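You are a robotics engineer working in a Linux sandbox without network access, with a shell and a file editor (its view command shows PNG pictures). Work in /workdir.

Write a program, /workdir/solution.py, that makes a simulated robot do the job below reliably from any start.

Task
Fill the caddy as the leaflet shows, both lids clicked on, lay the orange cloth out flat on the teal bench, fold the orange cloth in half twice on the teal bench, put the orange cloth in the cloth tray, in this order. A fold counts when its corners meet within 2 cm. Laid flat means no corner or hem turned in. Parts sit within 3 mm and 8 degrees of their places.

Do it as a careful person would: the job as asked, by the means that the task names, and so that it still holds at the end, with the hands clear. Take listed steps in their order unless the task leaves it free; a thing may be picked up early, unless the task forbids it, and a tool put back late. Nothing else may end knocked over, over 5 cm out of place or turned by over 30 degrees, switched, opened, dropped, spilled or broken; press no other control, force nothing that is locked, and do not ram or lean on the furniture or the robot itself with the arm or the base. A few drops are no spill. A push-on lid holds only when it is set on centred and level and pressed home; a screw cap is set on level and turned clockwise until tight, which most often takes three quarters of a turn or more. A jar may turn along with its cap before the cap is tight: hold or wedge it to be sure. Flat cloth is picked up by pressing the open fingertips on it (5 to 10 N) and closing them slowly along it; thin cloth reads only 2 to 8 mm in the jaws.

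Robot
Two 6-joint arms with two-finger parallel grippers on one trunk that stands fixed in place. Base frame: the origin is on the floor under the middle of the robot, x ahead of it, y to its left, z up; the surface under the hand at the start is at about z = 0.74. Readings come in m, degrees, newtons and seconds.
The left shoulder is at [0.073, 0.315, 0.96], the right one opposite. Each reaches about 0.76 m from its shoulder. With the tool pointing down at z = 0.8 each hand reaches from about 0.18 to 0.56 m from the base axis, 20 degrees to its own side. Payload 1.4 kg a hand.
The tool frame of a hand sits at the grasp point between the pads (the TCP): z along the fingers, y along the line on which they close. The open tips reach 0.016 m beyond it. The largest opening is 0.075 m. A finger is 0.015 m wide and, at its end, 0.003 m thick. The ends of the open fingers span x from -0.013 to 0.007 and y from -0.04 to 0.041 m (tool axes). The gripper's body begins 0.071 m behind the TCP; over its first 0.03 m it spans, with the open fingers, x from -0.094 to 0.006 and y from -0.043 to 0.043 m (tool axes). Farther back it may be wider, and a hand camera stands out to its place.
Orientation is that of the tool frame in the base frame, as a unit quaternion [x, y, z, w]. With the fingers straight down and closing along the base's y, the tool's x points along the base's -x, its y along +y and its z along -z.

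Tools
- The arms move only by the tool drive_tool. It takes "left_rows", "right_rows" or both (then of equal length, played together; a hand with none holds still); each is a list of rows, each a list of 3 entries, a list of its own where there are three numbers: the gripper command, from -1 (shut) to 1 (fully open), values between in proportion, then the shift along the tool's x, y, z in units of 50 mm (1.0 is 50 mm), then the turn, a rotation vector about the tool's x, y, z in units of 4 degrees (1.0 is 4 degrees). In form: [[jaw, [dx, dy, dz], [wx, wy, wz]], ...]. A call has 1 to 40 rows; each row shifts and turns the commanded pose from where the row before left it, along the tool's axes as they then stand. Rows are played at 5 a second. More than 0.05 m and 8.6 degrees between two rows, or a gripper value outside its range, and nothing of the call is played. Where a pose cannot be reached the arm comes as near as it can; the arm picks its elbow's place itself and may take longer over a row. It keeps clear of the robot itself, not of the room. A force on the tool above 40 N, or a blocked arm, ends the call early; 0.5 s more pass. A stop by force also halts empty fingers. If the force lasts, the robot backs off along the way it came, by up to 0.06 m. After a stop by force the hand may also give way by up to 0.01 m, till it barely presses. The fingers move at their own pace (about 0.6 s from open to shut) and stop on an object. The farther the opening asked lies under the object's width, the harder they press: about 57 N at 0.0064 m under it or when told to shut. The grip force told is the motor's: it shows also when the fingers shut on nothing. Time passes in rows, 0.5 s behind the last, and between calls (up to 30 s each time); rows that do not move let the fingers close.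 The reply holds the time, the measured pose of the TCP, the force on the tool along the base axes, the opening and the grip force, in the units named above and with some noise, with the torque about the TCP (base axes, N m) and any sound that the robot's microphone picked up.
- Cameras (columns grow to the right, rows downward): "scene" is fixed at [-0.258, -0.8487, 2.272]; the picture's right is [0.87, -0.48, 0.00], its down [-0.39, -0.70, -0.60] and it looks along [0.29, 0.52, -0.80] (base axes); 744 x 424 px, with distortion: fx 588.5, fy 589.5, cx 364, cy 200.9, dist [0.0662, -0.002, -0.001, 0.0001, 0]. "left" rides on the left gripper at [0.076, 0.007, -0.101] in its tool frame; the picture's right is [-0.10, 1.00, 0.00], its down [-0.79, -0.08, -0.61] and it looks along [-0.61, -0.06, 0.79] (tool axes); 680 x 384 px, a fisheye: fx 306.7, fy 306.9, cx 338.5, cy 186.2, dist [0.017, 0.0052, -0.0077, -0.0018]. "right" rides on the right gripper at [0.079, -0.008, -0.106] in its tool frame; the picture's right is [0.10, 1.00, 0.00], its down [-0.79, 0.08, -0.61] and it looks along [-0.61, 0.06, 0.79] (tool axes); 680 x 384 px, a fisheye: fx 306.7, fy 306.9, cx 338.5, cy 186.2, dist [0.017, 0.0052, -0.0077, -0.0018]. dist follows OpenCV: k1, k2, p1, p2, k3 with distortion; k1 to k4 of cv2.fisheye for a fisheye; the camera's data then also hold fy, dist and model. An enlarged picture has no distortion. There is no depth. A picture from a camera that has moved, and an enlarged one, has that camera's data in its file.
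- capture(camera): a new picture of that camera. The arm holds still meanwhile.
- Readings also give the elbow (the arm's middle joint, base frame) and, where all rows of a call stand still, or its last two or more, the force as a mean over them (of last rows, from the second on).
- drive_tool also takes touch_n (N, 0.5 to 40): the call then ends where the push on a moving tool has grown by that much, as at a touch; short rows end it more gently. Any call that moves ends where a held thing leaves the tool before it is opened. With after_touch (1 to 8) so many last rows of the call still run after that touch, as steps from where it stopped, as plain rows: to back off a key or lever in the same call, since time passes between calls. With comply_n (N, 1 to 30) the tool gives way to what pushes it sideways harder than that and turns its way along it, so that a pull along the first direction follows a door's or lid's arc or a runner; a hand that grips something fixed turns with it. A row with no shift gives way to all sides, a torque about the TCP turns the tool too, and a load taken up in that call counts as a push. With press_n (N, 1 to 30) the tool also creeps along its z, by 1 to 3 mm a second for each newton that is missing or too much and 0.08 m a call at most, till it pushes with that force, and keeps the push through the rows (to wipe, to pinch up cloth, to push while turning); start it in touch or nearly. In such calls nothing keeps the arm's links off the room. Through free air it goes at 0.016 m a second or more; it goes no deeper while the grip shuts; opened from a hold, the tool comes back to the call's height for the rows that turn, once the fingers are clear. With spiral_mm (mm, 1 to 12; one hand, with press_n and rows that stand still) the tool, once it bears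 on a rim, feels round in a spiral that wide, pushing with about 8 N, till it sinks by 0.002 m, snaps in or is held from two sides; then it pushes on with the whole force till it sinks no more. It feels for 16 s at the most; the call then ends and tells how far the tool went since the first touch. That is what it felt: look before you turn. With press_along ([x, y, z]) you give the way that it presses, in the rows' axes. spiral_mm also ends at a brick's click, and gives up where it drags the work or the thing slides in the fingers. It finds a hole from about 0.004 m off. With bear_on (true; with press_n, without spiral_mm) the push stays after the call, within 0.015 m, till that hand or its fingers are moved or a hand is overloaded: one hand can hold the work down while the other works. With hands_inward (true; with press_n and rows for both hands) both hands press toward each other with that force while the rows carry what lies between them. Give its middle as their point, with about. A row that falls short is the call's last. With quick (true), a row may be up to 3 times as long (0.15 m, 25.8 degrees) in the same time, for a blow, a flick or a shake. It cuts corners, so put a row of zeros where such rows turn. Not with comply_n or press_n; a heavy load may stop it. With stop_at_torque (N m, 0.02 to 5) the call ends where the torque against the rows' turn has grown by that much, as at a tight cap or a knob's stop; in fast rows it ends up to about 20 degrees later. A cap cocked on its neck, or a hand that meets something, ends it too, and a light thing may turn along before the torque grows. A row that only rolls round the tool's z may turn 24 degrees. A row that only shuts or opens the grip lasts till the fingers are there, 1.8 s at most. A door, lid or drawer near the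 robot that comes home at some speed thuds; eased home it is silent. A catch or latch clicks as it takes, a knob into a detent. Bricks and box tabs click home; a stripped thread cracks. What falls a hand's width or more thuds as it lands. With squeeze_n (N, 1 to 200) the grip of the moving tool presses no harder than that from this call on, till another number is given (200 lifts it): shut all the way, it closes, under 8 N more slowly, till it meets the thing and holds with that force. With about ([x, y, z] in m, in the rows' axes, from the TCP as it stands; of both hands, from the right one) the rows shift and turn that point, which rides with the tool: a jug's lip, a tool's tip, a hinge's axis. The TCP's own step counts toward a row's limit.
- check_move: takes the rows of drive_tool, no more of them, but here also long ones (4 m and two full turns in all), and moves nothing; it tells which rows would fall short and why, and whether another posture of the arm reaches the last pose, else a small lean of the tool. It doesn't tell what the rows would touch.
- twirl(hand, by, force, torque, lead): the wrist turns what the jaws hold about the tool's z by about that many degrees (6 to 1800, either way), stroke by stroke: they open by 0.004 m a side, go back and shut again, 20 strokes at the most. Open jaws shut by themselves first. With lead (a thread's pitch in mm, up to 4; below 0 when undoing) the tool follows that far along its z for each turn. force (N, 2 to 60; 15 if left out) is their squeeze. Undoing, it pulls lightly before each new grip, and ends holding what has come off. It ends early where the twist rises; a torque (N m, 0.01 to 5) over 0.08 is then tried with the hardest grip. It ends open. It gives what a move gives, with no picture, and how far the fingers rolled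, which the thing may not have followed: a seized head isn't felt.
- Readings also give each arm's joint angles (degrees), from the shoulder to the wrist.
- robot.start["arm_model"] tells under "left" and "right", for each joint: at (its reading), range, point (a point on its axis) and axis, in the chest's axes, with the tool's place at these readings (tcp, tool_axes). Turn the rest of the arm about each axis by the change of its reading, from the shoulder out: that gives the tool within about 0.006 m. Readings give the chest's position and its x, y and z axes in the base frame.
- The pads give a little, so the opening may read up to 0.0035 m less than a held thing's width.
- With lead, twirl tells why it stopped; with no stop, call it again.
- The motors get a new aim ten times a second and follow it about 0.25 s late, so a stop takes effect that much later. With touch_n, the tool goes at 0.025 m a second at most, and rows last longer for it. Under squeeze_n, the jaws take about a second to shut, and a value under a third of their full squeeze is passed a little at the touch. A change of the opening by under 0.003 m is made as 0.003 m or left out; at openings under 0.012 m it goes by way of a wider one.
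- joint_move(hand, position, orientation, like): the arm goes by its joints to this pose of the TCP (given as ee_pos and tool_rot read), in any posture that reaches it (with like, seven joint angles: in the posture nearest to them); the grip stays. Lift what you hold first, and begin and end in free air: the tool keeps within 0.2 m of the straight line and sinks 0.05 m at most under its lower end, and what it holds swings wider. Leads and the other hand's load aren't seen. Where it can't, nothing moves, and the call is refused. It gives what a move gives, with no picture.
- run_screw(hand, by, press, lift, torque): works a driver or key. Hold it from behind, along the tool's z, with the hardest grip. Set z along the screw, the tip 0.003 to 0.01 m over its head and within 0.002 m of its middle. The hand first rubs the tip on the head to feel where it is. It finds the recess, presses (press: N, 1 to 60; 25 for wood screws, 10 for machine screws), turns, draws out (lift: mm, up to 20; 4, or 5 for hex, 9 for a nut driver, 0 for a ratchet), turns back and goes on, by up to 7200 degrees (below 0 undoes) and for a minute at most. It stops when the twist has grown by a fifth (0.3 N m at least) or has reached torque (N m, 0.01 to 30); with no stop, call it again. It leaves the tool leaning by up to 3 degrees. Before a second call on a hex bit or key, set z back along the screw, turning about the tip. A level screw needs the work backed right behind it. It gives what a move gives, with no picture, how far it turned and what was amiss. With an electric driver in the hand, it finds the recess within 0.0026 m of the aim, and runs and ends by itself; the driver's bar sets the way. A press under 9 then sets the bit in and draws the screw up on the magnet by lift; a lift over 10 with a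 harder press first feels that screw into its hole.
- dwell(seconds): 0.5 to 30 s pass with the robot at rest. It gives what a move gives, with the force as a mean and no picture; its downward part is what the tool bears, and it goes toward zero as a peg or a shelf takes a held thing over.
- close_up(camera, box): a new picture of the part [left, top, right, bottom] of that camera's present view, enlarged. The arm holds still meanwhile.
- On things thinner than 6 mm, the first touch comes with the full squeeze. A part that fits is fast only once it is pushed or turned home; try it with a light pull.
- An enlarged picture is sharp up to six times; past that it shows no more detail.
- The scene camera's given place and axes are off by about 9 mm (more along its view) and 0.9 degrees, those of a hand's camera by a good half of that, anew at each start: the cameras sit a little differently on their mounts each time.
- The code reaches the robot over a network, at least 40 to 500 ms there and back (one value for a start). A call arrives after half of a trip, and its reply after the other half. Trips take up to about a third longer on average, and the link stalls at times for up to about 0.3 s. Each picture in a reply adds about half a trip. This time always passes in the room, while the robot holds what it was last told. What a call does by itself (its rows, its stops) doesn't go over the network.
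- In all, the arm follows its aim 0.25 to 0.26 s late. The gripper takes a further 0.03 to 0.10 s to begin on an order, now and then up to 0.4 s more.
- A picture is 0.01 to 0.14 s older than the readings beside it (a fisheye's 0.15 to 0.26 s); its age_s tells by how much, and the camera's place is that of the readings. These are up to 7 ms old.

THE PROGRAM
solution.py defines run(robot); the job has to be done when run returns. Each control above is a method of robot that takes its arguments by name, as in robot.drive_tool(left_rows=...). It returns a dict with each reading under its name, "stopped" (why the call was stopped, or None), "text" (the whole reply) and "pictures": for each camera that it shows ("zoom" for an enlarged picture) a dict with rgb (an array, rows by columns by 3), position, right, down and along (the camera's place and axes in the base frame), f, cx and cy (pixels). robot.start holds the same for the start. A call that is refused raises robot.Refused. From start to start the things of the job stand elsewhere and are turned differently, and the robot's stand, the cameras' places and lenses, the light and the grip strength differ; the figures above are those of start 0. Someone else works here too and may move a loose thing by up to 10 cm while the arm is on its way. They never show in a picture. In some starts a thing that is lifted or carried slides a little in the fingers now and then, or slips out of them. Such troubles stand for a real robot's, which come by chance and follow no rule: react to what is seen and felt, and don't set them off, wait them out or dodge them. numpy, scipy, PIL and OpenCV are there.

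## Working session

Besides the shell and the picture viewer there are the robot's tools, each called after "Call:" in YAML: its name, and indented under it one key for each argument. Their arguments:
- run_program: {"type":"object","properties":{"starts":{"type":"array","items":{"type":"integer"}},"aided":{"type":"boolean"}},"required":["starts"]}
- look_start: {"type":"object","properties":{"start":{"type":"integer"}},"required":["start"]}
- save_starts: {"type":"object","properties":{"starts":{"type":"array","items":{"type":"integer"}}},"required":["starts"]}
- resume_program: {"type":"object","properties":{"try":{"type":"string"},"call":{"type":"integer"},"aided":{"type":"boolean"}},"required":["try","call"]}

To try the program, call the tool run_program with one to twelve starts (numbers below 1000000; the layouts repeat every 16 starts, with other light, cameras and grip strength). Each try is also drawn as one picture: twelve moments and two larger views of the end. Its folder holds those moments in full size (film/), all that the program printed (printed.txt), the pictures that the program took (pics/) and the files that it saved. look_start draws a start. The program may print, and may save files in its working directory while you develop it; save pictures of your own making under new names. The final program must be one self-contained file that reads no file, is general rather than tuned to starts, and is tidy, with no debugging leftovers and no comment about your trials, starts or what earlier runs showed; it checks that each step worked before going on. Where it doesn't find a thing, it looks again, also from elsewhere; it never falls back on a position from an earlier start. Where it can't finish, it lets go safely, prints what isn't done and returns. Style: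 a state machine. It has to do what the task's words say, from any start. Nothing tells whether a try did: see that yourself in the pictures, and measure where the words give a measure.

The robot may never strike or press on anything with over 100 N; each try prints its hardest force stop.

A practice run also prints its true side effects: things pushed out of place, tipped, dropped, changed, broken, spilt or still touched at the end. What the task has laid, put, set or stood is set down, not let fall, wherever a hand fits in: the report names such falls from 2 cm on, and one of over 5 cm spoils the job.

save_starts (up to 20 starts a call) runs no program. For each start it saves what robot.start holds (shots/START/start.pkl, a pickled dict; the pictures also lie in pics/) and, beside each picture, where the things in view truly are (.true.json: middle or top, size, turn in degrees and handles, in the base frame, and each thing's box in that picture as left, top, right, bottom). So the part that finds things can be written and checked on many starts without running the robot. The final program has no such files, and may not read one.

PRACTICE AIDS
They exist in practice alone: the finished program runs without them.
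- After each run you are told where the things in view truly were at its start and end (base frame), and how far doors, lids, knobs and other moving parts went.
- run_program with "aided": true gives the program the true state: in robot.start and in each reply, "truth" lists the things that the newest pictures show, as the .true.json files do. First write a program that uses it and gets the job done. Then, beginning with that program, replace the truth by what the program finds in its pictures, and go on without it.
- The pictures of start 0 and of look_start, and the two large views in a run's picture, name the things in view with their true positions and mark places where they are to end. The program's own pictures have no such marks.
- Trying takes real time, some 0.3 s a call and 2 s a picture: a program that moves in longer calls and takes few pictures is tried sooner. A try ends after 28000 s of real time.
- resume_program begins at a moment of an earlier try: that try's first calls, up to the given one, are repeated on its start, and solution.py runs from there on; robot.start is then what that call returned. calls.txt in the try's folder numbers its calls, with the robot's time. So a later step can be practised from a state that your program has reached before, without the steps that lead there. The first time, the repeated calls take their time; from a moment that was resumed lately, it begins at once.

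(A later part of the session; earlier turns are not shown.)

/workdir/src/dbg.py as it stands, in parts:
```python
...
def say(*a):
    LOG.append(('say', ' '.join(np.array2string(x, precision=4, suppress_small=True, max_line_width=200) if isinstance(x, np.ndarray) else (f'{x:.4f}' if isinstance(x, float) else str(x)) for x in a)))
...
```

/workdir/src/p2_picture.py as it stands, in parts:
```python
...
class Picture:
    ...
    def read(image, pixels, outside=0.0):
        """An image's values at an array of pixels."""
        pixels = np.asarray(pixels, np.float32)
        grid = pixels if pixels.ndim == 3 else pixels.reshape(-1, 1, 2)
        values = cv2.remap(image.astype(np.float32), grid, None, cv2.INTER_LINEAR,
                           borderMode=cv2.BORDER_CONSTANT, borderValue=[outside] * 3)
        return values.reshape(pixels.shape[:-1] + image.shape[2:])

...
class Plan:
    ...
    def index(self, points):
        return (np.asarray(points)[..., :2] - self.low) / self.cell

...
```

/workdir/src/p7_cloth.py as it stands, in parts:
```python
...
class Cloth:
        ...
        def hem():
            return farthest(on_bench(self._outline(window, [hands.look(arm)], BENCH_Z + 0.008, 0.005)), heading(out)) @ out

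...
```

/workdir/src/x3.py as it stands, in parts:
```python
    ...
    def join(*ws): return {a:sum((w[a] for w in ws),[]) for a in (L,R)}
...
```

Call:
run_program:
  starts: [80,82,84,88,92,95,96,98,100,104,108,111]
  aided: true

```text
start 80: the program ran to its end; ended at 675 s after 268 calls; force stops 0; side effects: none; picture: runs/105_start80/film.png
truly, at the start (base frame, m): blue pump dispenser middle [0.301, 0.291, 0.777], turned 115.0 degrees; white swab tube middle [0.367, 0.352, 0.779], turned 116.0 degrees; yellow cleaner dropper middle [0.385, 0.423, 0.785], turned -160.0 degrees; red dust blower middle [0.371, 0.285, 0.79], turned 88.0 degrees; steel dispenser lid middle [0.235, 0.328, 0.747], turned -95.0 degrees; green tube lid middle [0.36, 0.19, 0.747], turned -172.0 degrees; orange cloth middle [0.378, -0.047, 0.756], its own corners [[0.403, -0.012, 0.741], [0.451, -0.062, 0.741], [0.28, -0.117, 0.741], [0.263, 0.033, 0.743]], 31% lying open; teal bench top [0.49, 0.1, 0.74], turned -90.0 degrees; cloth tray top [0.385, -0.3, 0.744], turned -90.0 degrees; cleaning caddy middle [0.485, 0.36, 0.753], turned -90.0 degrees; cloth tray middle [0.385, -0.3, 0.752], turned -90.0 degrees; leaflet middle [0.657, 0.419, 0.873], turned -84.0 degrees
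truly, at the end (base frame, m): blue pump dispenser middle [0.301, 0.291, 0.777], turned 115.0 degrees; white swab tube middle [0.367, 0.352, 0.779], turned 116.0 degrees; yellow cleaner dropper middle [0.385, 0.423, 0.785], turned -160.0 degrees; red dust blower middle [0.371, 0.285, 0.79], turned 88.0 degrees; steel dispenser lid middle [0.235, 0.328, 0.747], turned -95.0 degrees; green tube lid middle [0.36, 0.19, 0.747], turned -172.0 degrees; orange cloth middle [0.571, -0.017, 0.748], its own corners [[0.492, -0.121, 0.741], [0.545, -0.099, 0.744], [0.516, 0.112, 0.75], [0.508, 0.143, 0.741]], 42% lying open; teal bench top [0.49, 0.1, 0.74], turned -90.0 degrees; cloth tray top [0.385, -0.3, 0.744], turned -90.0 degrees; cleaning caddy middle [0.485, 0.36, 0.753], turned -90.0 degrees; cloth tray middle [0.385, -0.3, 0.752], turned -90.0 degrees; leaflet middle [0.657, 0.419, 0.873], turned -84.0 degrees
take_packet: only the top layer is in the fingers
The cloth's corners do not meet.

start 82: the program ran to its end; ended at 559 s after 271 calls; force stops 0; side effects: none; picture: runs/105_start82/film.png
truly, at the start (base frame, m): blue pump dispenser middle [0.413, 0.322, 0.777], turned -68.0 degrees; white swab tube middle [0.389, 0.248, 0.779], turned -22.0 degrees; yellow cleaner dropper middle [0.452, 0.469, 0.785], turned -152.0 degrees; red dust blower middle [0.48, 0.157, 0.79], turned -32.0 degrees; steel dispenser lid middle [0.352, 0.42, 0.747], turned -159.0 degrees; green tube lid middle [0.309, 0.345, 0.747], turned 142.0 degrees; orange cloth middle [0.433, -0.058, 0.758], its own corners [[0.456, -0.034, 0.741], [0.484, -0.102, 0.741], [0.317, -0.062, 0.741], [0.383, 0.083, 0.742]], 31% lying open; teal bench top [0.54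, 0.05, 0.74], turned -90.0 degrees; cloth tray top [0.435, -0.35, 0.744], turned -90.0 degrees; cloth tray middle [0.435, -0.35, 0.752], turned -90.0 degrees
truly, at the end (base frame, m): blue pump dispenser middle [0.413, 0.322, 0.777], turned -68.0 degrees; white swab tube middle [0.389, 0.248, 0.779], turned -22.0 degrees; red dust blower middle [0.48, 0.157, 0.79], turned -32.0 degrees; steel dispenser lid middle [0.352, 0.42, 0.747], turned -159.0 degrees; green tube lid middle [0.309, 0.345, 0.747], turned 142.0 degrees; orange cloth middle [0.322, -0.018, 0.748], its own corners [[0.419, 0.01, 0.741], [0.317, -0.204, 0.763], [0.434, 0.007, 0.755], [0.28, 0.098, 0.741]], 39% lying open; teal bench top [0.54, 0.05, 0.74], turned -90.0 degrees; cloth tray top [0.435, -0.35, 0.744], turned -90.0 degrees; cloth tray middle [0.435, -0.35, 0.752], turned -90.0 degrees; cleaning caddy middle [0.535, 0.31, 0.753], turned -90.0 degrees
take_packet: only the top layer is in the fingers
The cloth's corners do not meet.

start 84: the program ran to its end; ended at 481 s after 234 calls; force stops 0; side effects: none; picture: runs/105_start84/film.png
truly, at the start (base frame, m): blue pump dispenser middle [0.353, 0.221, 0.777], turned -99.0 degrees; white swab tube middle [0.337, 0.405, 0.779], turned -62.0 degrees; yellow cleaner dropper middle [0.336, 0.497, 0.785], turned -129.0 degrees; red dust blower middle [0.235, 0.38, 0.79], turned -4.0 degrees; steel dispenser lid middle [0.251, 0.295, 0.747], turned -146.0 degrees; green tube lid middle [0.488, 0.452, 0.747], turned 153.0 degrees; orange cloth middle [0.409, -0.073, 0.757], its own corners [[0.433, -0.067, 0.741], [0.447, -0.13, 0.74], [0.293, -0.056, 0.741], [0.367, 0.072, 0.742]], 31% lying open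; teal bench top [0.49, 0.05, 0.74], turned -90.0 degrees; cloth tray top [0.385, -0.35, 0.744], turned -90.0 degrees; cloth tray middle [0.385, -0.35, 0.752], turned -90.0 degrees; cleaning caddy middle [0.485, 0.31, 0.753], turned -90.0 degrees
truly, at the end (base frame, m): blue pump dispenser middle [0.353, 0.221, 0.777], turned -99.0 degrees; white swab tube middle [0.337, 0.405, 0.779], turned -62.0 degrees; yellow cleaner dropper middle [0.336, 0.497, 0.785], turned -129.0 degrees; red dust blower middle [0.235, 0.38, 0.79], turned -4.0 degrees; steel dispenser lid middle [0.251, 0.295, 0.747], turned -146.0 degrees; green tube lid middle [0.488, 0.452, 0.747], turned 153.0 degrees; orange cloth middle [0.386, -0.352, 0.747], its own corners [[0.454, -0.268, 0.749], [0.451, -0.282, 0.748], [0.46, -0.272, 0.746], [0.456, -0.271, 0.748]], 26% lying open; teal bench top [0.49, 0.05, 0.74], turned -90.0 degrees; cloth tray top [0.385, -0.35, 0.744], turned -90.0 degrees; cloth tray middle [0.385, -0.35, 0.752], turned -90.0 degrees; cleaning caddy middle [0.485, 0.31, 0.753], turned -90.0 degrees; leaflet middle [0.649, 0.372, 0.873], turned -93.0 degrees
The job is done.

start 88: the program ran to its end; ended at 518 s after 223 calls; force stops 0; side effects: none; picture: runs/105_start88/film.png
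truly, at the start (base frame, m): blue pump dispenser middle [0.388, 0.235, 0.777], turned -68.0 degrees; white swab tube middle [0.254, 0.307, 0.779], turned 134.0 degrees; yellow cleaner dropper middle [0.346, 0.366, 0.785], turned -122.0 degrees; red dust blower middle [0.467, 0.152, 0.79], turned 127.0 degrees; steel dispenser lid middle [0.299, 0.154, 0.747], turned 71.0 degrees; green tube lid middle [0.482, 0.479, 0.747], turned 112.0 degrees; orange cloth middle [0.379, -0.032, 0.758], its own corners [[0.409, -0.001, 0.741], [0.431, -0.084, 0.74], [0.26, -0.059, 0.741], [0.309, 0.101, 0.743]], 31% lying open; teal bench top [0.49, 0.05, 0.74], turned -90.0 degrees; cloth tray top [0.385, -0.35, 0.744], turned -90.0 degrees; cleaning caddy middle [0.485, 0.31, 0.753], turned -90.0 degrees; leaflet middle [0.674, 0.42, 0.873], turned -92.0 degrees; cloth tray middle [0.385, -0.35, 0.752], turned -90.0 degrees
truly, at the end (base frame, m): blue pump dispenser middle [0.388, 0.235, 0.777], turned -68.0 degrees; white swab tube middle [0.254, 0.307, 0.779], turned 134.0 degrees; yellow cleaner dropper middle [0.346, 0.366, 0.785], turned -122.0 degrees; red dust blower middle [0.467, 0.152, 0.79], turned 127.0 degrees; steel dispenser lid middle [0.299, 0.154, 0.747], turned 71.0 degrees; green tube lid middle [0.482, 0.479, 0.747], turned 112.0 degrees; orange cloth middle [0.385, -0.35, 0.747], its own corners [[0.461, -0.272, 0.748], [0.459, -0.282, 0.75], [0.462, -0.28, 0.752], [0.46, -0.275, 0.745]], 25% lying open; teal bench top [0.49, 0.05, 0.74], turned -90.0 degrees; cloth tray top [0.385, -0.35, 0.744], turned -90.0 degrees; cloth tray middle [0.385, -0.35, 0.752], turned -90.0 degrees; cleaning caddy middle [0.485, 0.31, 0.753], turned -90.0 degrees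; leaflet middle [0.674, 0.42, 0.873], turned -92.0 degrees
The job is done.

start 92: the program ran to its end; ended at 677 s after 319 calls; force stops 0; side effects: none; picture: runs/105_start92/film.png
truly, at the start (base frame, m): blue pump dispenser middle [0.287, 0.403, 0.777], turned 1.0 degrees; white swab tube middle [0.476, 0.091, 0.779], turned -144.0 degrees; yellow cleaner dropper middle [0.287, 0.254, 0.785], turned 0.0 degrees; red dust blower middle [0.446, 0.199, 0.79], turned -69.0 degrees; steel dispenser lid middle [0.358, 0.328, 0.747], turned -155.0 degrees; green tube lid middle [0.465, 0.405, 0.747], turned 152.0 degrees; orange cloth middle [0.415, -0.126, 0.756], its own corners [[0.437, -0.106, 0.749], [0.487, -0.173, 0.74], [0.288, -0.174, 0.741], [0.343, 0.011, 0.742]], 33% lying open; teal bench top [0.54, 0.0, 0.74], turned -90.0 degrees; cloth tray top [0.435, -0.4, 0.744], turned -90.0 degrees; cleaning caddy middle [0.535, 0.26, 0.753], turned -90.0 degrees; cloth tray middle [0.435, -0.4, 0.752], turned -90.0 degrees
truly, at the end (base frame, m): blue pump dispenser middle [0.287, 0.403, 0.777], turned 1.0 degrees; white swab tube middle [0.267, -0.132, 0.753], turned -149.0 degrees; yellow cleaner dropper middle [0.287, 0.254, 0.785], turned 0.0 degrees; red dust blower middle [0.446, 0.199, 0.79], turned -69.0 degrees; steel dispenser lid middle [0.358, 0.328, 0.747], turned -155.0 degrees; green tube lid middle [0.465, 0.405, 0.747], turned 152.0 degrees; orange cloth middle [0.371, -0.119, 0.751], its own corners [[0.284, -0.085, 0.741], [0.294, -0.076, 0.753], [0.295, -0.071, 0.77], [0.306, -0.07, 0.742]], 19% lying open; teal bench top [0.54, 0.0, 0.74], turned -90.0 degrees; cloth tray top [0.435, -0.4, 0.744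], turned -90.0 degrees; cloth tray middle [0.435, -0.4, 0.752], turned -90.0 degrees; cleaning caddy middle [0.535, 0.26, 0.753], turned -90.0 degrees
The cloth's corners do not meet.

start 95: the program ran to its end; ended at 644 s after 289 calls; force stops 0; side effects: none; picture: runs/105_start95/film.png
truly, at the start (base frame, m): blue pump dispenser middle [0.392, 0.356, 0.777], turned -26.0 degrees; white swab tube middle [0.351, 0.418, 0.779], turned 91.0 degrees; yellow cleaner dropper middle [0.483, 0.571, 0.785], turned 5.0 degrees; red dust blower middle [0.448, 0.204, 0.79], turned -113.0 degrees; steel dispenser lid middle [0.279, 0.338, 0.747], turned -62.0 degrees; green tube lid middle [0.328, 0.493, 0.747], turned 177.0 degrees; orange cloth middle [0.458, -0.008, 0.756], its own corners [[0.499, 0.055, 0.741], [0.535, -0.02, 0.741], [0.359, -0.071, 0.741], [0.341, 0.103, 0.743]], 34% lying open; teal bench top [0.49, 0.1, 0.74], turned -90.0 degrees; cloth tray top [0.385, -0.3, 0.744], turned -90.0 degrees; cleaning caddy middle [0.485, 0.36, 0.753], turned -90.0 degrees; cloth tray middle [0.385, -0.3, 0.752], turned -90.0 degrees
truly, at the end (base frame, m): blue pump dispenser middle [0.392, 0.356, 0.777], turned -26.0 degrees; white swab tube middle [0.351, 0.418, 0.779], turned 91.0 degrees; yellow cleaner dropper middle [0.483, 0.571, 0.785], turned 5.0 degrees; red dust blower middle [0.448, 0.204, 0.79], turned -113.0 degrees; steel dispenser lid middle [0.279, 0.338, 0.747], turned -62.0 degrees; green tube lid middle [0.328, 0.493, 0.747], turned 177.0 degrees; orange cloth middle [0.364, 0.015, 0.754], its own corners [[0.296, 0.019, 0.779], [0.281, 0.018, 0.786], [0.509, 0.111, 0.75], [0.294, 0.016, 0.767]],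 24% lying open; teal bench top [0.49, 0.1, 0.74], turned -90.0 degrees; cloth tray top [0.385, -0.3, 0.744], turned -90.0 degrees; cloth tray middle [0.385, -0.3, 0.752], turned -90.0 degrees; cleaning caddy middle [0.485, 0.36, 0.753], turned -90.0 degrees
calibrate: a move was stopped: stopped in row 8 (left hand): the arm was blocked; the commanded pose is now the measured one
spread_cloth: a move was stopped: stopped in row 1 (left hand): the held thing left the tool; the commanded pose is now the measured one
The cloth's corners do not meet.

start 96: the program ran to its end; ended at 424 s after 204 calls; force stops 0; side effects: none; picture: runs/105_start96/film.png
truly, at the start (base frame, m): blue pump dispenser middle [0.301, 0.291, 0.777], turned 115.0 degrees; white swab tube middle [0.367, 0.352, 0.779], turned 116.0 degrees; yellow cleaner dropper middle [0.385, 0.423, 0.785], turned -160.0 degrees; red dust blower middle [0.371, 0.285, 0.79], turned 88.0 degrees; steel dispenser lid middle [0.235, 0.328, 0.747], turned -95.0 degrees; green tube lid middle [0.36, 0.19, 0.747], turned -172.0 degrees; orange cloth middle [0.378, -0.047, 0.756], its own corners [[0.403, -0.012, 0.741], [0.451, -0.062, 0.741], [0.28, -0.117, 0.741], [0.263, 0.033, 0.743]], 31% lying open; teal bench top [0.49, 0.1, 0.74], turned -90.0 degrees; cloth tray top [0.385, -0.3, 0.744], turned -90.0 degrees; cleaning caddy middle [0.485, 0.36, 0.753], turned -90.0 degrees; cloth tray middle [0.385, -0.3, 0.752], turned -90.0 degrees; leaflet middle [0.657, 0.419, 0.873], turned -84.0 degrees
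truly, at the end (base frame, m): blue pump dispenser middle [0.301, 0.291, 0.777], turned 115.0 degrees; white swab tube middle [0.367, 0.352, 0.779], turned 116.0 degrees; yellow cleaner dropper middle [0.385, 0.423, 0.785], turned -160.0 degrees; red dust blower middle [0.371, 0.285, 0.79], turned 88.0 degrees; steel dispenser lid middle [0.235, 0.328, 0.747], turned -95.0 degrees; green tube lid middle [0.36, 0.19, 0.747], turned -172.0 degrees; orange cloth middle [0.383, -0.299, 0.747], its own corners [[0.452, -0.217, 0.746], [0.452, -0.227, 0.752], [0.453, -0.225, 0.758], [0.452, -0.217, 0.745]], 26% lying open; teal bench top [0.49, 0.1, 0.74], turned -90.0 degrees; cloth tray top [0.385, -0.3, 0.744], turned -90.0 degrees; cloth tray middle [0.385, -0.3, 0.752], turned -90.0 degrees; cleaning caddy middle [0.485, 0.36, 0.753], turned -90.0 degrees; leaflet middle [0.657, 0.419, 0.873], turned -84.0 degrees
The job is done.

start 98: the program ran to its end; ended at 524 s after 262 calls; force stops 1, the hardest at 40 N; side effects: cloth tray was pushed out of place; picture: runs/105_start98/film.png
truly, at the start (base frame, m): blue pump dispenser middle [0.413, 0.322, 0.777], turned -68.0 degrees; white swab tube middle [0.389, 0.248, 0.779], turned -22.0 degrees; yellow cleaner dropper middle [0.452, 0.469, 0.785], turned -152.0 degrees; red dust blower middle [0.48, 0.157, 0.79], turned -32.0 degrees; steel dispenser lid middle [0.352, 0.42, 0.747], turned -159.0 degrees; green tube lid middle [0.309, 0.345, 0.747], turned 142.0 degrees; orange cloth middle [0.433, -0.058, 0.758], its own corners [[0.456, -0.034, 0.741], [0.484, -0.102, 0.741], [0.317, -0.062, 0.741], [0.383, 0.083, 0.742]], 31% lying open; teal bench top [0.54, 0.05, 0.74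], turned -90.0 degrees; cloth tray top [0.435, -0.35, 0.744], turned -90.0 degrees; cleaning caddy middle [0.535, 0.31, 0.753], turned -90.0 degrees; cloth tray middle [0.435, -0.35, 0.752], turned -90.0 degrees; leaflet middle [0.71, 0.327, 0.873], turned -91.0 degrees
truly, at the end (base frame, m): blue pump dispenser middle [0.413, 0.322, 0.777], turned -68.0 degrees; white swab tube middle [0.389, 0.248, 0.779], turned -22.0 degrees; yellow cleaner dropper middle [0.452, 0.469, 0.785], turned -152.0 degrees; red dust blower middle [0.48, 0.157, 0.79], turned -32.0 degrees; steel dispenser lid middle [0.352, 0.42, 0.747], turned -159.0 degrees; green tube lid middle [0.309, 0.345, 0.747], turned 142.0 degrees; orange cloth middle [0.466, -0.027, 0.742], its own corners [[0.291, 0.112, 0.741], [0.604, 0.122, 0.741], [0.638, -0.162, 0.741], [0.337, -0.187, 0.76]], 93% lying open; teal bench top [0.54, 0.05, 0.74], turned -90.0 degrees; cloth tray top [0.379, -0.301, 0.744], turned -85.0 degrees; cloth tray middle [0.379, -0.301, 0.752], turned -85.0 degrees; cleaning caddy middle [0.535, 0.31, 0.753], turned -90.0 degrees
spread_cloth: the cloth is not in the fingers

start 100: the program ran to its end; ended at 799 s after 356 calls; force stops 0; side effects: none; picture: runs/105_start100/film.png
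truly, at the start (base frame, m): blue pump dispenser middle [0.353, 0.221, 0.777], turned -99.0 degrees; white swab tube middle [0.337, 0.405, 0.779], turned -62.0 degrees; yellow cleaner dropper middle [0.336, 0.497, 0.785], turned -129.0 degrees; red dust blower middle [0.235, 0.38, 0.79], turned -4.0 degrees; steel dispenser lid middle [0.251, 0.295, 0.747], turned -146.0 degrees; green tube lid middle [0.488, 0.452, 0.747], turned 153.0 degrees; orange cloth middle [0.409, -0.073, 0.757], its own corners [[0.433, -0.067, 0.741], [0.447, -0.13, 0.74], [0.293, -0.056, 0.741], [0.367, 0.072, 0.742]], 31% lying open; teal bench top [0.49, 0.05, 0.74], turned -90.0 degrees; cloth tray top [0.385, -0.35, 0.744], turned -90.0 degrees; cleaning caddy middle [0.485, 0.31, 0.753], turned -90.0 degrees; leaflet middle [0.649, 0.372, 0.873], turned -93.0 degrees; cloth tray middle [0.385, -0.35, 0.752], turned -90.0 degrees
truly, at the end (base frame, m): blue pump dispenser middle [0.353, 0.222, 0.777], turned -98.0 degrees; white swab tube middle [0.337, 0.405, 0.779], turned -62.0 degrees; yellow cleaner dropper middle [0.336, 0.497, 0.785], turned -129.0 degrees; red dust blower middle [0.235, 0.38, 0.79], turned -4.0 degrees; steel dispenser lid middle [0.251, 0.295, 0.747], turned -146.0 degrees; green tube lid middle [0.488, 0.452, 0.747], turned 153.0 degrees; orange cloth middle [0.387, -0.352, 0.747], its own corners [[0.456, -0.27, 0.748], [0.454, -0.287, 0.759], [0.457, -0.281, 0.763], [0.457, -0.271, 0.747]], 26% lying open; teal bench top [0.49, 0.05, 0.74], turned -90.0 degrees; cloth tray top [0.385, -0.35, 0.744], turned -90.0 degrees; cloth tray middle [0.385, -0.35, 0.752], turned -90.0 degrees; cleaning caddy middle [0.485, 0.31, 0.753], turned -90.0 degrees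; leaflet middle [0.649, 0.372, 0.873], turned -93.0 degrees
drag_cloth: the left hand finds no room at [0.567 0.126 0.741]
drag_cloth: the left hand finds no room at [0.567 0.128 0.741]
spread_cloth: the right hand finds no room at [0.559 0.124 0.755]
The job is done.

start 104: the program ran to its end; ended at 760 s after 335 calls; force stops 0; side effects: none; picture: runs/105_start104/film.png
truly, at the start (base frame, m): blue pump dispenser middle [0.388, 0.235, 0.777], turned -68.0 degrees; white swab tube middle [0.254, 0.307, 0.779], turned 134.0 degrees; yellow cleaner dropper middle [0.346, 0.366, 0.785], turned -122.0 degrees; red dust blower middle [0.467, 0.152, 0.79], turned 127.0 degrees; steel dispenser lid middle [0.299, 0.154, 0.747], turned 71.0 degrees; green tube lid middle [0.482, 0.479, 0.747], turned 112.0 degrees; orange cloth middle [0.379, -0.032, 0.758], its own corners [[0.409, -0.001, 0.741], [0.431, -0.084, 0.74], [0.26, -0.059, 0.741], [0.309, 0.101, 0.743]], 31% lying open; teal bench top [0.49, 0.05, 0.74], turned -90.0 degrees; cloth tray top [0.385, -0.35, 0.744], turned -90.0 degrees; cleaning caddy middle [0.485, 0.31, 0.753], turned -90.0 degrees; cloth tray middle [0.385, -0.35, 0.752], turned -90.0 degrees; leaflet middle [0.674, 0.42, 0.873], turned -92.0 degrees
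truly, at the end (base frame, m): blue pump dispenser middle [0.388, 0.235, 0.777], turned -68.0 degrees; white swab tube middle [0.254, 0.307, 0.779], turned 134.0 degrees; yellow cleaner dropper middle [0.346, 0.366, 0.785], turned -122.0 degrees; red dust blower middle [0.468, 0.152, 0.79], turned 130.0 degrees; steel dispenser lid middle [0.299, 0.154, 0.747], turned 71.0 degrees; green tube lid middle [0.482, 0.479, 0.747], turned 112.0 degrees; orange cloth middle [0.384, -0.349, 0.747], its own corners [[0.449, -0.266, 0.752], [0.452, -0.274, 0.75], [0.454, -0.274, 0.75], [0.451, -0.265, 0.747]], 26% lying open; teal bench top [0.49, 0.05, 0.74], turned -90.0 degrees; cloth tray top [0.385, -0.35, 0.744], turned -90.0 degrees; cloth tray middle [0.385, -0.35, 0.752], turned -90.0 degrees; cleaning caddy middle [0.485, 0.31, 0.753], turned -90.0 degrees; leaflet middle [0.674, 0.42, 0.873], turned -92.0 degrees
spread_cloth: the cloth is not in the fingers
The job is done.

start 108: the program ran to its end; ended at 558 s after 268 calls; force stops 0; side effects: none; picture: runs/105_start108/film.png
truly, at the start (base frame, m): blue pump dispenser middle [0.287, 0.403, 0.777], turned 1.0 degrees; white swab tube middle [0.476, 0.091, 0.779], turned -144.0 degrees; yellow cleaner dropper middle [0.287, 0.254, 0.785], turned 0.0 degrees; red dust blower middle [0.446, 0.199, 0.79], turned -69.0 degrees; steel dispenser lid middle [0.358, 0.328, 0.747], turned -155.0 degrees; green tube lid middle [0.465, 0.405, 0.747], turned 152.0 degrees; orange cloth middle [0.415, -0.126, 0.756], its own corners [[0.437, -0.106, 0.749], [0.487, -0.173, 0.74], [0.288, -0.174, 0.741], [0.343, 0.011, 0.742]], 33% lying open; teal bench top [0.54, 0.0, 0.74], turned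 -90.0 degrees; cloth tray top [0.435, -0.4, 0.744], turned -90.0 degrees; cloth tray middle [0.435, -0.4, 0.752], turned -90.0 degrees; cleaning caddy middle [0.535, 0.26, 0.753], turned -90.0 degrees
truly, at the end (base frame, m): blue pump dispenser middle [0.287, 0.403, 0.777], turned 1.0 degrees; white swab tube middle [0.253, -0.024, 0.753], turned 15.0 degrees; yellow cleaner dropper middle [0.287, 0.254, 0.785], turned 0.0 degrees; red dust blower middle [0.446, 0.199, 0.79], turned -69.0 degrees; steel dispenser lid middle [0.358, 0.328, 0.747], turned -155.0 degrees; orange cloth middle [0.443, -0.075, 0.741], its own corners [[0.593, 0.077, 0.741], [0.603, -0.227, 0.741], [0.29, -0.24, 0.742], [0.299, 0.061, 0.741]], 99% lying open; teal bench top [0.54, 0.0, 0.74], turned -90.0 degrees; cloth tray top [0.435, -0.4, 0.744], turned -90.0 degrees; cloth tray middle [0.435, -0.4, 0.752], turned -90.0 degrees; cleaning caddy middle [0.535, 0.26, 0.753], turned -90.0 degrees

start 111: the program ran to its end; ended at 636 s after 311 calls; force stops 0; side effects: none; picture: runs/105_start111/film.png
truly, at the start (base frame, m): blue pump dispenser middle [0.392, 0.356, 0.777], turned -26.0 degrees; white swab tube middle [0.351, 0.418, 0.779], turned 91.0 degrees; yellow cleaner dropper middle [0.483, 0.571, 0.785], turned 5.0 degrees; red dust blower middle [0.448, 0.204, 0.79], turned -113.0 degrees; steel dispenser lid middle [0.279, 0.338, 0.747], turned -62.0 degrees; green tube lid middle [0.328, 0.493, 0.747], turned 177.0 degrees; orange cloth middle [0.458, -0.008, 0.756], its own corners [[0.499, 0.055, 0.741], [0.535, -0.02, 0.741], [0.359, -0.071, 0.741], [0.341, 0.103, 0.743]], 34% lying open; teal bench top [0.49, 0.1, 0.74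], turned -90.0 degrees; cloth tray top [0.385, -0.3, 0.744], turned -90.0 degrees; cloth tray middle [0.385, -0.3, 0.752], turned -90.0 degrees; cleaning caddy middle [0.485, 0.36, 0.753], turned -90.0 degrees
truly, at the end (base frame, m): blue pump dispenser middle [0.392, 0.356, 0.777], turned -26.0 degrees; white swab tube middle [0.351, 0.418, 0.779], turned 91.0 degrees; yellow cleaner dropper middle [0.483, 0.571, 0.785], turned 5.0 degrees; red dust blower middle [0.448, 0.204, 0.79], turned -113.0 degrees; steel dispenser lid middle [0.279, 0.338, 0.747], turned -62.0 degrees; green tube lid middle [0.328, 0.493, 0.747], turned 177.0 degrees; orange cloth middle [0.363, 0.013, 0.753], its own corners [[0.27, 0.052, 0.763], [0.311, 0.026, 0.766], [0.248, -0.018, 0.772], [0.489, 0.106, 0.741]], 24% lying open; teal bench top [0.49, 0.1, 0.74], turned -90.0 degrees; cloth tray top [0.385, -0.3, 0.744], turned -90.0 degrees; cloth tray middle [0.385, -0.3, 0.752], turned -90.0 degrees; cleaning caddy middle [0.485, 0.36, 0.753], turned -90.0 degrees
take_packet: only the top layer is in the fingers
The cloth's corners do not meet.
```

```bash
cd /workdir/dev; python3 fs.py 105; cat > tp.py <<'E'
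import glob,re,sys,numpy as np
for d in [d for r in sys.argv[1:] for d in sorted(glob.glob('/workdir/runs/%s_start*'%r),key=lambda d:int(d.split('start')[1]))]:
    L=open(d+'/say.txt').read().split('\n'); print('==',d[14:],''.join({'spread_cloth':'s','drag_cloth':'d','fold_once':' F','fold_again':'f','draw_top':'T','take_packet':'P','shake_out':' O '}.get(l.split()[2],'') for l in L if l.startswith('checkpoint')),*[l for l in L if l.startswith('variant')])
    run=[]
    for l in L+['']:
        if l.startswith('  top'): run.append(l); continue
        if run:
            C=[np.array(eval(x[x.index('[['):])) for x in run]; tip=[eval(x[x.index('tip ')+4:x.index(' hem')]) for x in run]; hem=[float(x.split('hem ')[1].split()[0]) for x in run]
            print('   top',*run[0].split()[1:4],'z',tip[0][2],'tip,hem,c1,c2,c3,c0:',' '.join('(%d %.0f|%d %d %d %d)'%(t[1]-tip[0][1],h-hem[0],*(c[[1,2,3,0],1]-C[0][0,1])) for t,h,c in zip(tip,hem,C))); run=[]
        if l.startswith(('see packet','see tray')): print('  ',re.sub(r' U0.* len| blunt.* MAX','',l).replace(', ',',')[4:])
        if l.startswith(('  shut','TROU','CAP','EXC')): print('  ',l[:120])
E
python3 tp.py 105
```

```text
105:80  lean 62/16/-35  | 3-0  -2,  0,  4 | 1-2 first  -6,-10, -2 last  -2,-10, -2 end   0,-11, -1 | 2-3  -1,  4,  1
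105:82  lean 62/5/-35   | 3-0  -1,  4,  0 | 1-2 first  -7, -7,  1 last  -4, -8,  0 end  -3, -8,  1 | 2-3  -1,  4,  7
105:84  lean 62/4/-36   | 3-0  -3,  1,  1 | 1-2 first  -6, -6,  1 last  -5, -7,  1 end  -3, -6,  0 | 2-3  -1,  7,  2
105:88  lean 61/4/-35   | 3-0  -2,  4,  3 | 1-2 first   5,  9, -1 last   1,  7,  0 end   2,  7,  0 | 2-3   0, -4,  2
105:92  lean 61/37/-35  | 3-0   2,  0,  1 | 1-2 first   1,  6,  6 last   0,  2,  9 end   0,  1, 11 | 2-3   5, -4, -1
105:95  lean 62/36/-35  | 3-0  -2,  2,  0 | 1-2 first  -6,-10,  1 last   0,-11,  1 end   1,-12,  2 | 2-3   6,  5,  0
105:96  lean 62/35/-35  | 3-0  -1,  2,  0 | 1-2 first   5,  6,  2 last   1,  7,  4 end   1,  6,  3 | 2-3   0, -4,  6
105:100 lean 62/4/-35   | 3-0  -2,  1,  1 | 1-2 first   9,  9,  3 last   4, 11,  3 end   3, 10,  4 | 2-3  -2, -9, 12
105:104 lean 61/5/-35   | 3-0  -3,  1,  4 | 1-2 first   3,  7,  0 last   1,  5,  1 end   0,  4,  1 | 2-3   3, -5, -1
105:111 lean 62/37/-35  | 3-0  -1, -2,  1 | 1-2 first  20, 30,  0 last   8, 35,  3 end   6, 36,  2 | 2-3  -7,-27,  1
== 105_start80 ssdd FfTP O ss variant lean 0
   packet 155 A0.26 [156,155,153,156] 10 xy 10 [[2,1,1],[-1,-6,5],[-1,5,6],[0,1,5]]
   top 162 l -36/-0 z 4 tip,hem,c1,c2,c3,c0: (0 0|-6 4 0 0) (0 1|-6 4 0 0) (1 2|-6 4 0 0) (2 2|-6 4 0 0) (3 2|-6 4 0 0) (6 3|-3 4 0 0) (10 3|2 4 0 0)
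   packet 182 A0.26 [153,157,155,153] 8 xy 6 [[3,-2,1],[-3,1,6],[1,3,6],[1,-2,4]]
     shut w4.1 -2/0/15
   TROUBLE take_packet 193 Trouble('only the top layer is in the fingers') take_packet 
   packet 203 A0.22 [136,150,127,159] 9 xy 7 [[3,-3,1],[-4,0,6],[-1,2,6],[0,0,5]]
   CAP
== 105_start82 ssdd FfTPT O s variant lean 0
   packet 163 A0.26 [153,155,155,152] 10 xy 8 [[2,-3,1],[-3,-3,9],[0,5,8],[1,1,1]]
   top 172 l -36/-0 z 3 tip,hem,c1,c2,c3,c0: (0 0|0 8 4 0) (1 2|0 8 4 0) (2 2|0 8 4 0) (3 3|0 8 4 0) (5 4|0 8 4 0)
   packet 188 A0.26 [153,156,156,153] 10 xy 8 [[2,-3,1],[-3,-2,9],[0,5,8],[1,1,1]]
     shut w3.6 -1/-0/14
   TROUBLE take_packet 199 Trouble('only the top layer is in the fingers') take_packet 
   packet 209 A0.23 [148,150,131,157] 15 xy 13 [[3,2,1],[-6,-8,9],[2,4,10],[2,3,1]]
   top 218 l -36/-1 z 5 tip,hem,c1,c2,c3,c0: (0 0|-10 2 1 0) (2 2|-10 1 0 0) (3 3|-10 1 0 0) (4 4|-10 1 0 0)
   packet 232 A0.24 [147,150,135,156] 15 xy 13 [[3,1,1],[-7,-7,10],[2,3,10],[2,2,1]]
   CAP
== 105_start84 ssdd FfTPT variant lean 0
   packet 172 A0.25 [151,155,150,151] 9 xy 8 [[3,-3,2],[-4,-1,5],[-1,5,5],[0,-2,3]]
   top 179 l -36/-1 z 2 tip,hem,c1,c2,c3,c0: (0 0|1 8 1 0) (1 0|2 9 1 0) (1 1|2 9 1 0) (3 2|2 9 1 1) (3 2|2 9 1 1) (5 3|3 9 1 1)
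   packet 197 A0.25 [150,155,150,151] 9 xy 8 [[4,-3,2],[-4,-1,5],[0,6,4],[1,-3,3]]
     shut w8.4 1/0/13
   tray 216 A0.25 [150,150,153,156] 14 xy 14 [[5,1,6],[-4,-9,8],[-1,5,9],[1,2,8]]
   top 223 r -36/-0 z 5 tip,hem,c1,c2,c3,c0: (0 0|-10 4 1 0) (2 1|-9 5 2 1) (5 4|-7 8 5 4)
   tray 233 A0.26 [151,151,154,157] 14 xy 14 [[5,1,6],[-4,-9,8],[-1,5,9],[1,2,8]]
== 105_start88 ssdd FfTPT variant lean 0
   packet 163 A0.26 [155,161,148,151] 8 xy 7 [[1,-3,1],[1,4,6],[-1,-3,6],[-1,1,4]]
   top 170 l -36/1 z 7 tip,hem,c1,c2,c3,c0: (0 0|7 0 4 0) (1 0|7 0 4 0) (2 1|6 0 4 0) (3 1|6 0 4 0) (3 2|7 0 4 0) (9 6|11 0 4 0)
   packet 188 A0.26 [156,161,151,153] 13 xy 12 [[1,-4,1],[-2,8,6],[0,-2,6],[1,0,3]]
     shut w11.9 0/-0/12
   tray 207 A0.26 [155,159,155,153] 11 xy 11 [[-1,3,5],[2,-3,12],[-1,-5,11],[0,6,7]]
   top 214 r -36/-0 z 5 tip,hem,c1,c2,c3,c0: (0 0|-6 -8 3 0) (4 4|-2 -3 7 4)
   tray 222 A0.26 [154,161,156,153] 10 xy 10 [[-1,2,5],[2,-3,12],[-2,-5,10],[1,5,8]]
== 105_start92 sdddsddd FfTPT O  variant lean 37
   packet 227 A0.26 [148,158,154,159] 13 xy 8 [[-4,2,1],[3,-1,12],[3,-2,1],[-2,2,2]]
   top 235 l -36/8 z 2 tip,hem,c1,c2,c3,c0: (0 0|-2 -4 0 0) (0 1|-2 -4 0 0) (1 1|-2 -4 0 0) (1 2|-2 -4 0 0) (2 2|-2 -4 0 0) (3 3|-2 -4 0 0) (7 3|2 -3 0 0)
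   packet 255 A0.26 [150,158,153,159] 12 xy 6 [[-4,0,1],[3,1,12],[3,-2,1],[-2,0,2]]
     shut w6.6 -3/1/14
   tray 274 A0.26 [149,153,150,171] 28 xy 27 [[-10,7,5],[12,-8,15],[8,-7,5],[-9,9,6]]
   top 283 r -36/-0 z 4 tip,hem,c1,c2,c3,c0: (0 0|-16 -14 2 0) (1 1|-15 -13 3 0) (2 2|-15 -13 3 1) (6 6|-10 -9 7 4)
   tray 295 A0.26 [149,154,152,170] 28 xy 27 [[-10,7,5],[12,-9,16],[8,-7,5],[-10,9,6]]
   CAP
== 105_start95 sssddddd FfT O  variant lean 37
   TROUBLE calibrate 7 Trouble('a move was stopped: stopped in row 8 (left hand): the arm was blocked; the commanded pose i
   TROUBLE spread_cloth 61 Trouble('a move was stopped: stopped in row 1 (left hand): the held thing left the tool; the com
   packet 243 A0.27 [147,156,169,164] 12 xy 12 [[-2,-1,1],[3,-6,3],[2,6,1],[-4,1,1]]
   top 252 l -36/-1 z 3 tip,hem,c1,c2,c3,c0: (0 0|-4 7 2 0) (1 1|-5 7 2 0) (2 2|-5 7 2 0) (3 3|-4 7 2 0)
   packet 266 A0.27 [149,156,168,163] 12 xy 12 [[-2,-1,1],[3,-6,3],[2,6,1],[-3,1,1]]
   CAP
== 105_start96 sdd FfTPT variant lean 37
   packet 142 A0.25 [153,159,147,157] 9 xy 5 [[0,-1,1],[0,3,10],[-1,-3,7],[-1,1,1]]
   top 151 l -36/0 z 3 tip,hem,c1,c2,c3,c0: (0 0|3 -2 1 0) (1 1|3 -2 1 0) (3 2|3 -2 1 0) (3 3|3 -2 1 0) (4 4|3 -2 1 0)
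   packet 167 A0.26 [153,160,151,156] 9 xy 5 [[0,-1,1],[0,3,10],[-1,-3,7],[-1,1,1]]
     shut w11.6 -4/-1/12
   tray 186 A0.26 [152,158,151,157] 15 xy 10 [[0,5,5],[1,-4,18],[0,-6,12],[0,5,6]]
   top 193 r -36/0 z 7 tip,hem,c1,c2,c3,c0: (0 0|-8 -10 0 0) (5 1|-7 -8 1 1) (8 6|-2 -4 6 6)
   tray 203 A0.26 [151,160,152,156] 15 xy 10 [[0,5,5],[1,-4,18],[0,-6,12],[0,5,6]]
== 105_start98 ssddsdsddsdd variant lean 37
   TROUBLE spread_cloth 166 Trouble('the cloth is not in the fingers') shut 
   CAP
== 105_start100 ssssddddssdd FfTPT variant lean 0
   TROUBLE drag_cloth 160 Trouble('the left hand finds no room at [0.567 0.126 0.741]') _s2 
   TROUBLE drag_cloth 169 Trouble('the left hand finds no room at [0.567 0.128 0.741]') _s2 
   TROUBLE spread_cloth 187 Trouble('the right hand finds no room at [0.559 0.124 0.755]') _s2 
   packet 297 A0.25 [153,157,149,155] 17 xy 10 [[2,1,2],[1,3,19],[-2,-7,15],[0,2,3]]
   top 306 l -36/-1 z 2 tip,hem,c1,c2,c3,c0: (0 0|0 -10 1 0) (1 2|0 -9 1 0) (3 3|0 -9 1 0)
   packet 318 A0.26 [154,158,152,156] 17 xy 10 [[2,1,2],[1,3,19],[-2,-7,15],[0,2,3]]
     shut w12.3 -4/-1/12
   tray 337 A0.26 [153,155,152,158] 21 xy 18 [[1,7,8],[1,-4,24],[-2,-10,19],[0,8,8]]
   top 345 r -36/0 z 6 tip,hem,c1,c2,c3,c0: (0 0|-11 -17 1 0) (4 0|-9 -16 1 0) (8 5|-5 -11 5 5)
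   tray 355 A0.26 [152,156,154,158] 20 xy 17 [[1,6,7],[1,-4,23],[-2,-10,19],[0,7,8]]
== 105_start104 ssddddssdd FfTPT variant lean 0
   TROUBLE spread_cloth 160 Trouble('the cloth is not in the fingers') shut 
   packet 269 A0.26 [155,155,150,158] 5 xy 5 [[1,1,1],[1,1,5],[1,-3,4],[-2,2,5]]
   top 278 l -36/-0 z 4 tip,hem,c1,c2,c3,c0: (0 0|0 -4 1 0) (1 1|0 -4 1 0) (2 1|0 -4 1 0) (3 1|0 -4 1 0) (3 2|0 -4 1 0) (5 3|0 -3 2 0)
   packet 296 A0.26 [155,157,150,156] 5 xy 5 [[1,0,1],[1,1,6],[0,-3,5],[-2,2,5]]
     shut w12.2 -4/-1/12
   tray 315 A0.26 [151,157,156,157] 9 xy 9 [[0,5,7],[3,-4,10],[0,-4,10],[-2,4,12]]
   top 324 r -37/-0 z 6 tip,hem,c1,c2,c3,c0: (0 0|-9 -9 -1 0) (4 0|-9 -9 -1 0) (8 6|-4 -5 4 5)
   tray 334 A0.26 [151,158,157,157] 9 xy 9 [[-1,5,7],[3,-4,10],[1,-4,10],[-3,4,12]]
== 105_start108 ssdddsdddddsd variant lean 37
   CAP
== 105_start111 sssdddd FfTPT O  variant lean 37
   packet 224 A0.25 [157,157,142,158] 36 xy 36 [[3,6,1],[1,13,5],[-5,-23,3],[2,4,2]]
   top 231 l -36/0 z 4 tip,hem,c1,c2,c3,c0: (0 0|9 -29 -2 0) (2 3|10 -29 -2 0) (3 4|10 -29 -2 0)
   packet 243 A0.26 [157,158,146,159] 39 xy 38 [[3,6,1],[-1,15,12],[-4,-23,3],[1,4,2]]
     shut w2.9 -1/-0/13
   TROUBLE take_packet 254 Trouble('only the top layer is in the fingers') take_packet 
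   packet 264 A0.24 [143,154,133,164] 38 xy 38 [[2,4,1],[0,15,8],[-4,-23,3],[1,4,2]]
   top 273 l -36/-0 z 4 tip,hem,c1,c2,c3,c0: (0 0|13 -27 0 0) (1 1|13 -27 0 0) (2 2|13 -27 0 0) (3 3|13 -27 0 0)
   packet 287 A0.25 [143,156,138,163] 40 xy 39 [[2,4,1],[-1,16,12],[-3,-23,3],[1,4,2]]
   CAP
```

```bash
cd /workdir/dev; grep -vE "choose" ../runs/105_start98/say.txt | sed -E 's/, /,/g; s/checkpoint //' | cut -c1-150 | sed -n 1,50p; grep -n -iE "force|blocked" ../runs/105_start98/calls.txt | head -5 | cut -c1-300; cat c.py; python3 c.py 105_start95 4 9 | cut -c1-420
```

```text
variant lean 37
> calibrate 0 
see cloth 38 A0.30 U0.709 at [420,-32] len [197,236,87,191] blunt [19,16,2,1] T open 0.31 top 65
38 spread_cloth t=0
  drop 55 l 4/-3/-1 w2.0 [299,35,763] r 68/13/-0 w2.0 [293,-130,766]
see cloth 64 A0.74 U0.274 at [423,-51] len [226,277,234,309] blunt [-3,-14,-10,4] T open 0.72 top 36
64 spread_cloth t=0
  drop 77 l 6/0/-1 w2.6 [298,62,765] r 100/0/-1 w2.0 [296,-163,764]
see cloth 86 A0.81 U0.200 at [400,-61] len [303,242,302,253] blunt [-10,-20,1,9] T open 0.78 top 29
86 drag_cloth t=0
see cloth 102 A0.83 U0.183 at [463,-89] len [303,250,303,249] blunt [-4,-6,1,2] T open 0.78 top 30
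102 drag_cloth t=0
see cloth 117 A0.82 U0.194 at [426,-39] len [283,252,280,278] blunt [0,-21,-10,3] T open 0.79 top 31
117 spread_cloth t=0
  drop 130 l 23/34/0 w1.7 [605,76,753] r -30/23/0 w2.0 [609,-170,767]
see cloth 139 A0.92 U0.099 at [490,-32] len [303,289,275,302] blunt [16,0,-20,-4] T open 0.89 top 20
139 drag_cloth t=0
see cloth 155 A0.97 U0.114 at [433,-34] len [302,308,274,309] blunt [6,2,-18,0] T open 0.93 top 16
155 spread_cloth t=0
TROUBLE spread_cloth 166 Trouble('the cloth is not in the fingers') shut 
> recover_cloth 166 
see cloth 177 A0.92 U0.100 at [433,-38] len [296,306,276,284] blunt [-11,11,-15,-1] T open 0.89 top 18
177 drag_cloth t=0
see cloth 193 A1.00 U0.118 at [474,-35] len [317,304,280,311] blunt [6,7,-17,0] T0 open 0.95 top 16
193 drag_cloth t=0
see cloth 209 A0.98 U0.105 at [437,-35] len [305,309,277,309] blunt [2,3,-18,1] T open 0.95 top 16
209 spread_cloth t=0
  drop 221 l 21/32/-1 w2.0 [614,86,769] r -33/23/0 w2.0 [611,-185,766]
see cloth 230 A0.98 U0.120 at [479,-36] len [312,306,275,305] blunt [5,-7,-11,-6] T open 0.92 top 26
230 drag_cloth t=0
see cloth 246 A0.97 U0.045 at [457,-26] len [301,294,297,308] blunt [5,-14,4,-12] T open 0.93 top 20
246 drag_cloth t=0
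see cloth 262 A0.97 U0.065 at [456,-26] len [293,295,303,307] blunt [4,-18,7,0] T open 0.93 top 20
CAP
import sys,pickle
LOG=pickle.load(open(f'/workdir/runs/{sys.argv[1]}/log.pkl','rb'))
for e in LOG:
    if e[0]=='call' and int(sys.argv[2])<=e[1]<=int(sys.argv[3]):
        r=e[4]; t=[l for l in r['text'].split('\n') if not l.startswith(('left_','right_','time_s','chest'))]
        print(e[1],e[2],{k:(len(v) if k.endswith('rows') else v) for k,v in e[3].items() if k not in('position','orientation')},r.get('left_ee_pos'),r.get('right_ee_pos'),' '.join(t)[:200] if e[2]!='capture' else '')
4 drive_tool {'left_rows': 15, 'right_rows': 15} [0.3662, 0.6712, 0.96] [0.3032, -0.29, 0.9975] left joints allow a turn about the tool's z of: [120.0, -120.0] right joints allow a turn about the tool's z of: [120.0, -130.0]
5 capture {'camera': 'left'} None None 
6 capture {'camera': 'right'} None None 
7 drive_tool {'left_rows': 11, 'right_rows': 11} [0.3753, 0.6912, 0.937] [0.3398, -0.36, 0.9484] left joints allow a turn about the tool's z of: [90.0, -150.0] right joints allow a turn about the tool's z of: [170.0, -80.0] the left forearm leant on something, up to 26 N stops so far: 1 stopped i
8 drive_tool {'left_rows': 15, 'right_rows': 15} [0.2839, 0.3006, 1.0041] [0.2848, -0.2971, 1.0032] left joints allow a turn about the tool's z of: [130.0, -120.0] right joints allow a turn about the tool's z of: [120.0, -130.0] the left forearm leant on something, up to 31 N stops so far: 1
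9 capture {'camera': 'left'} None None 
```

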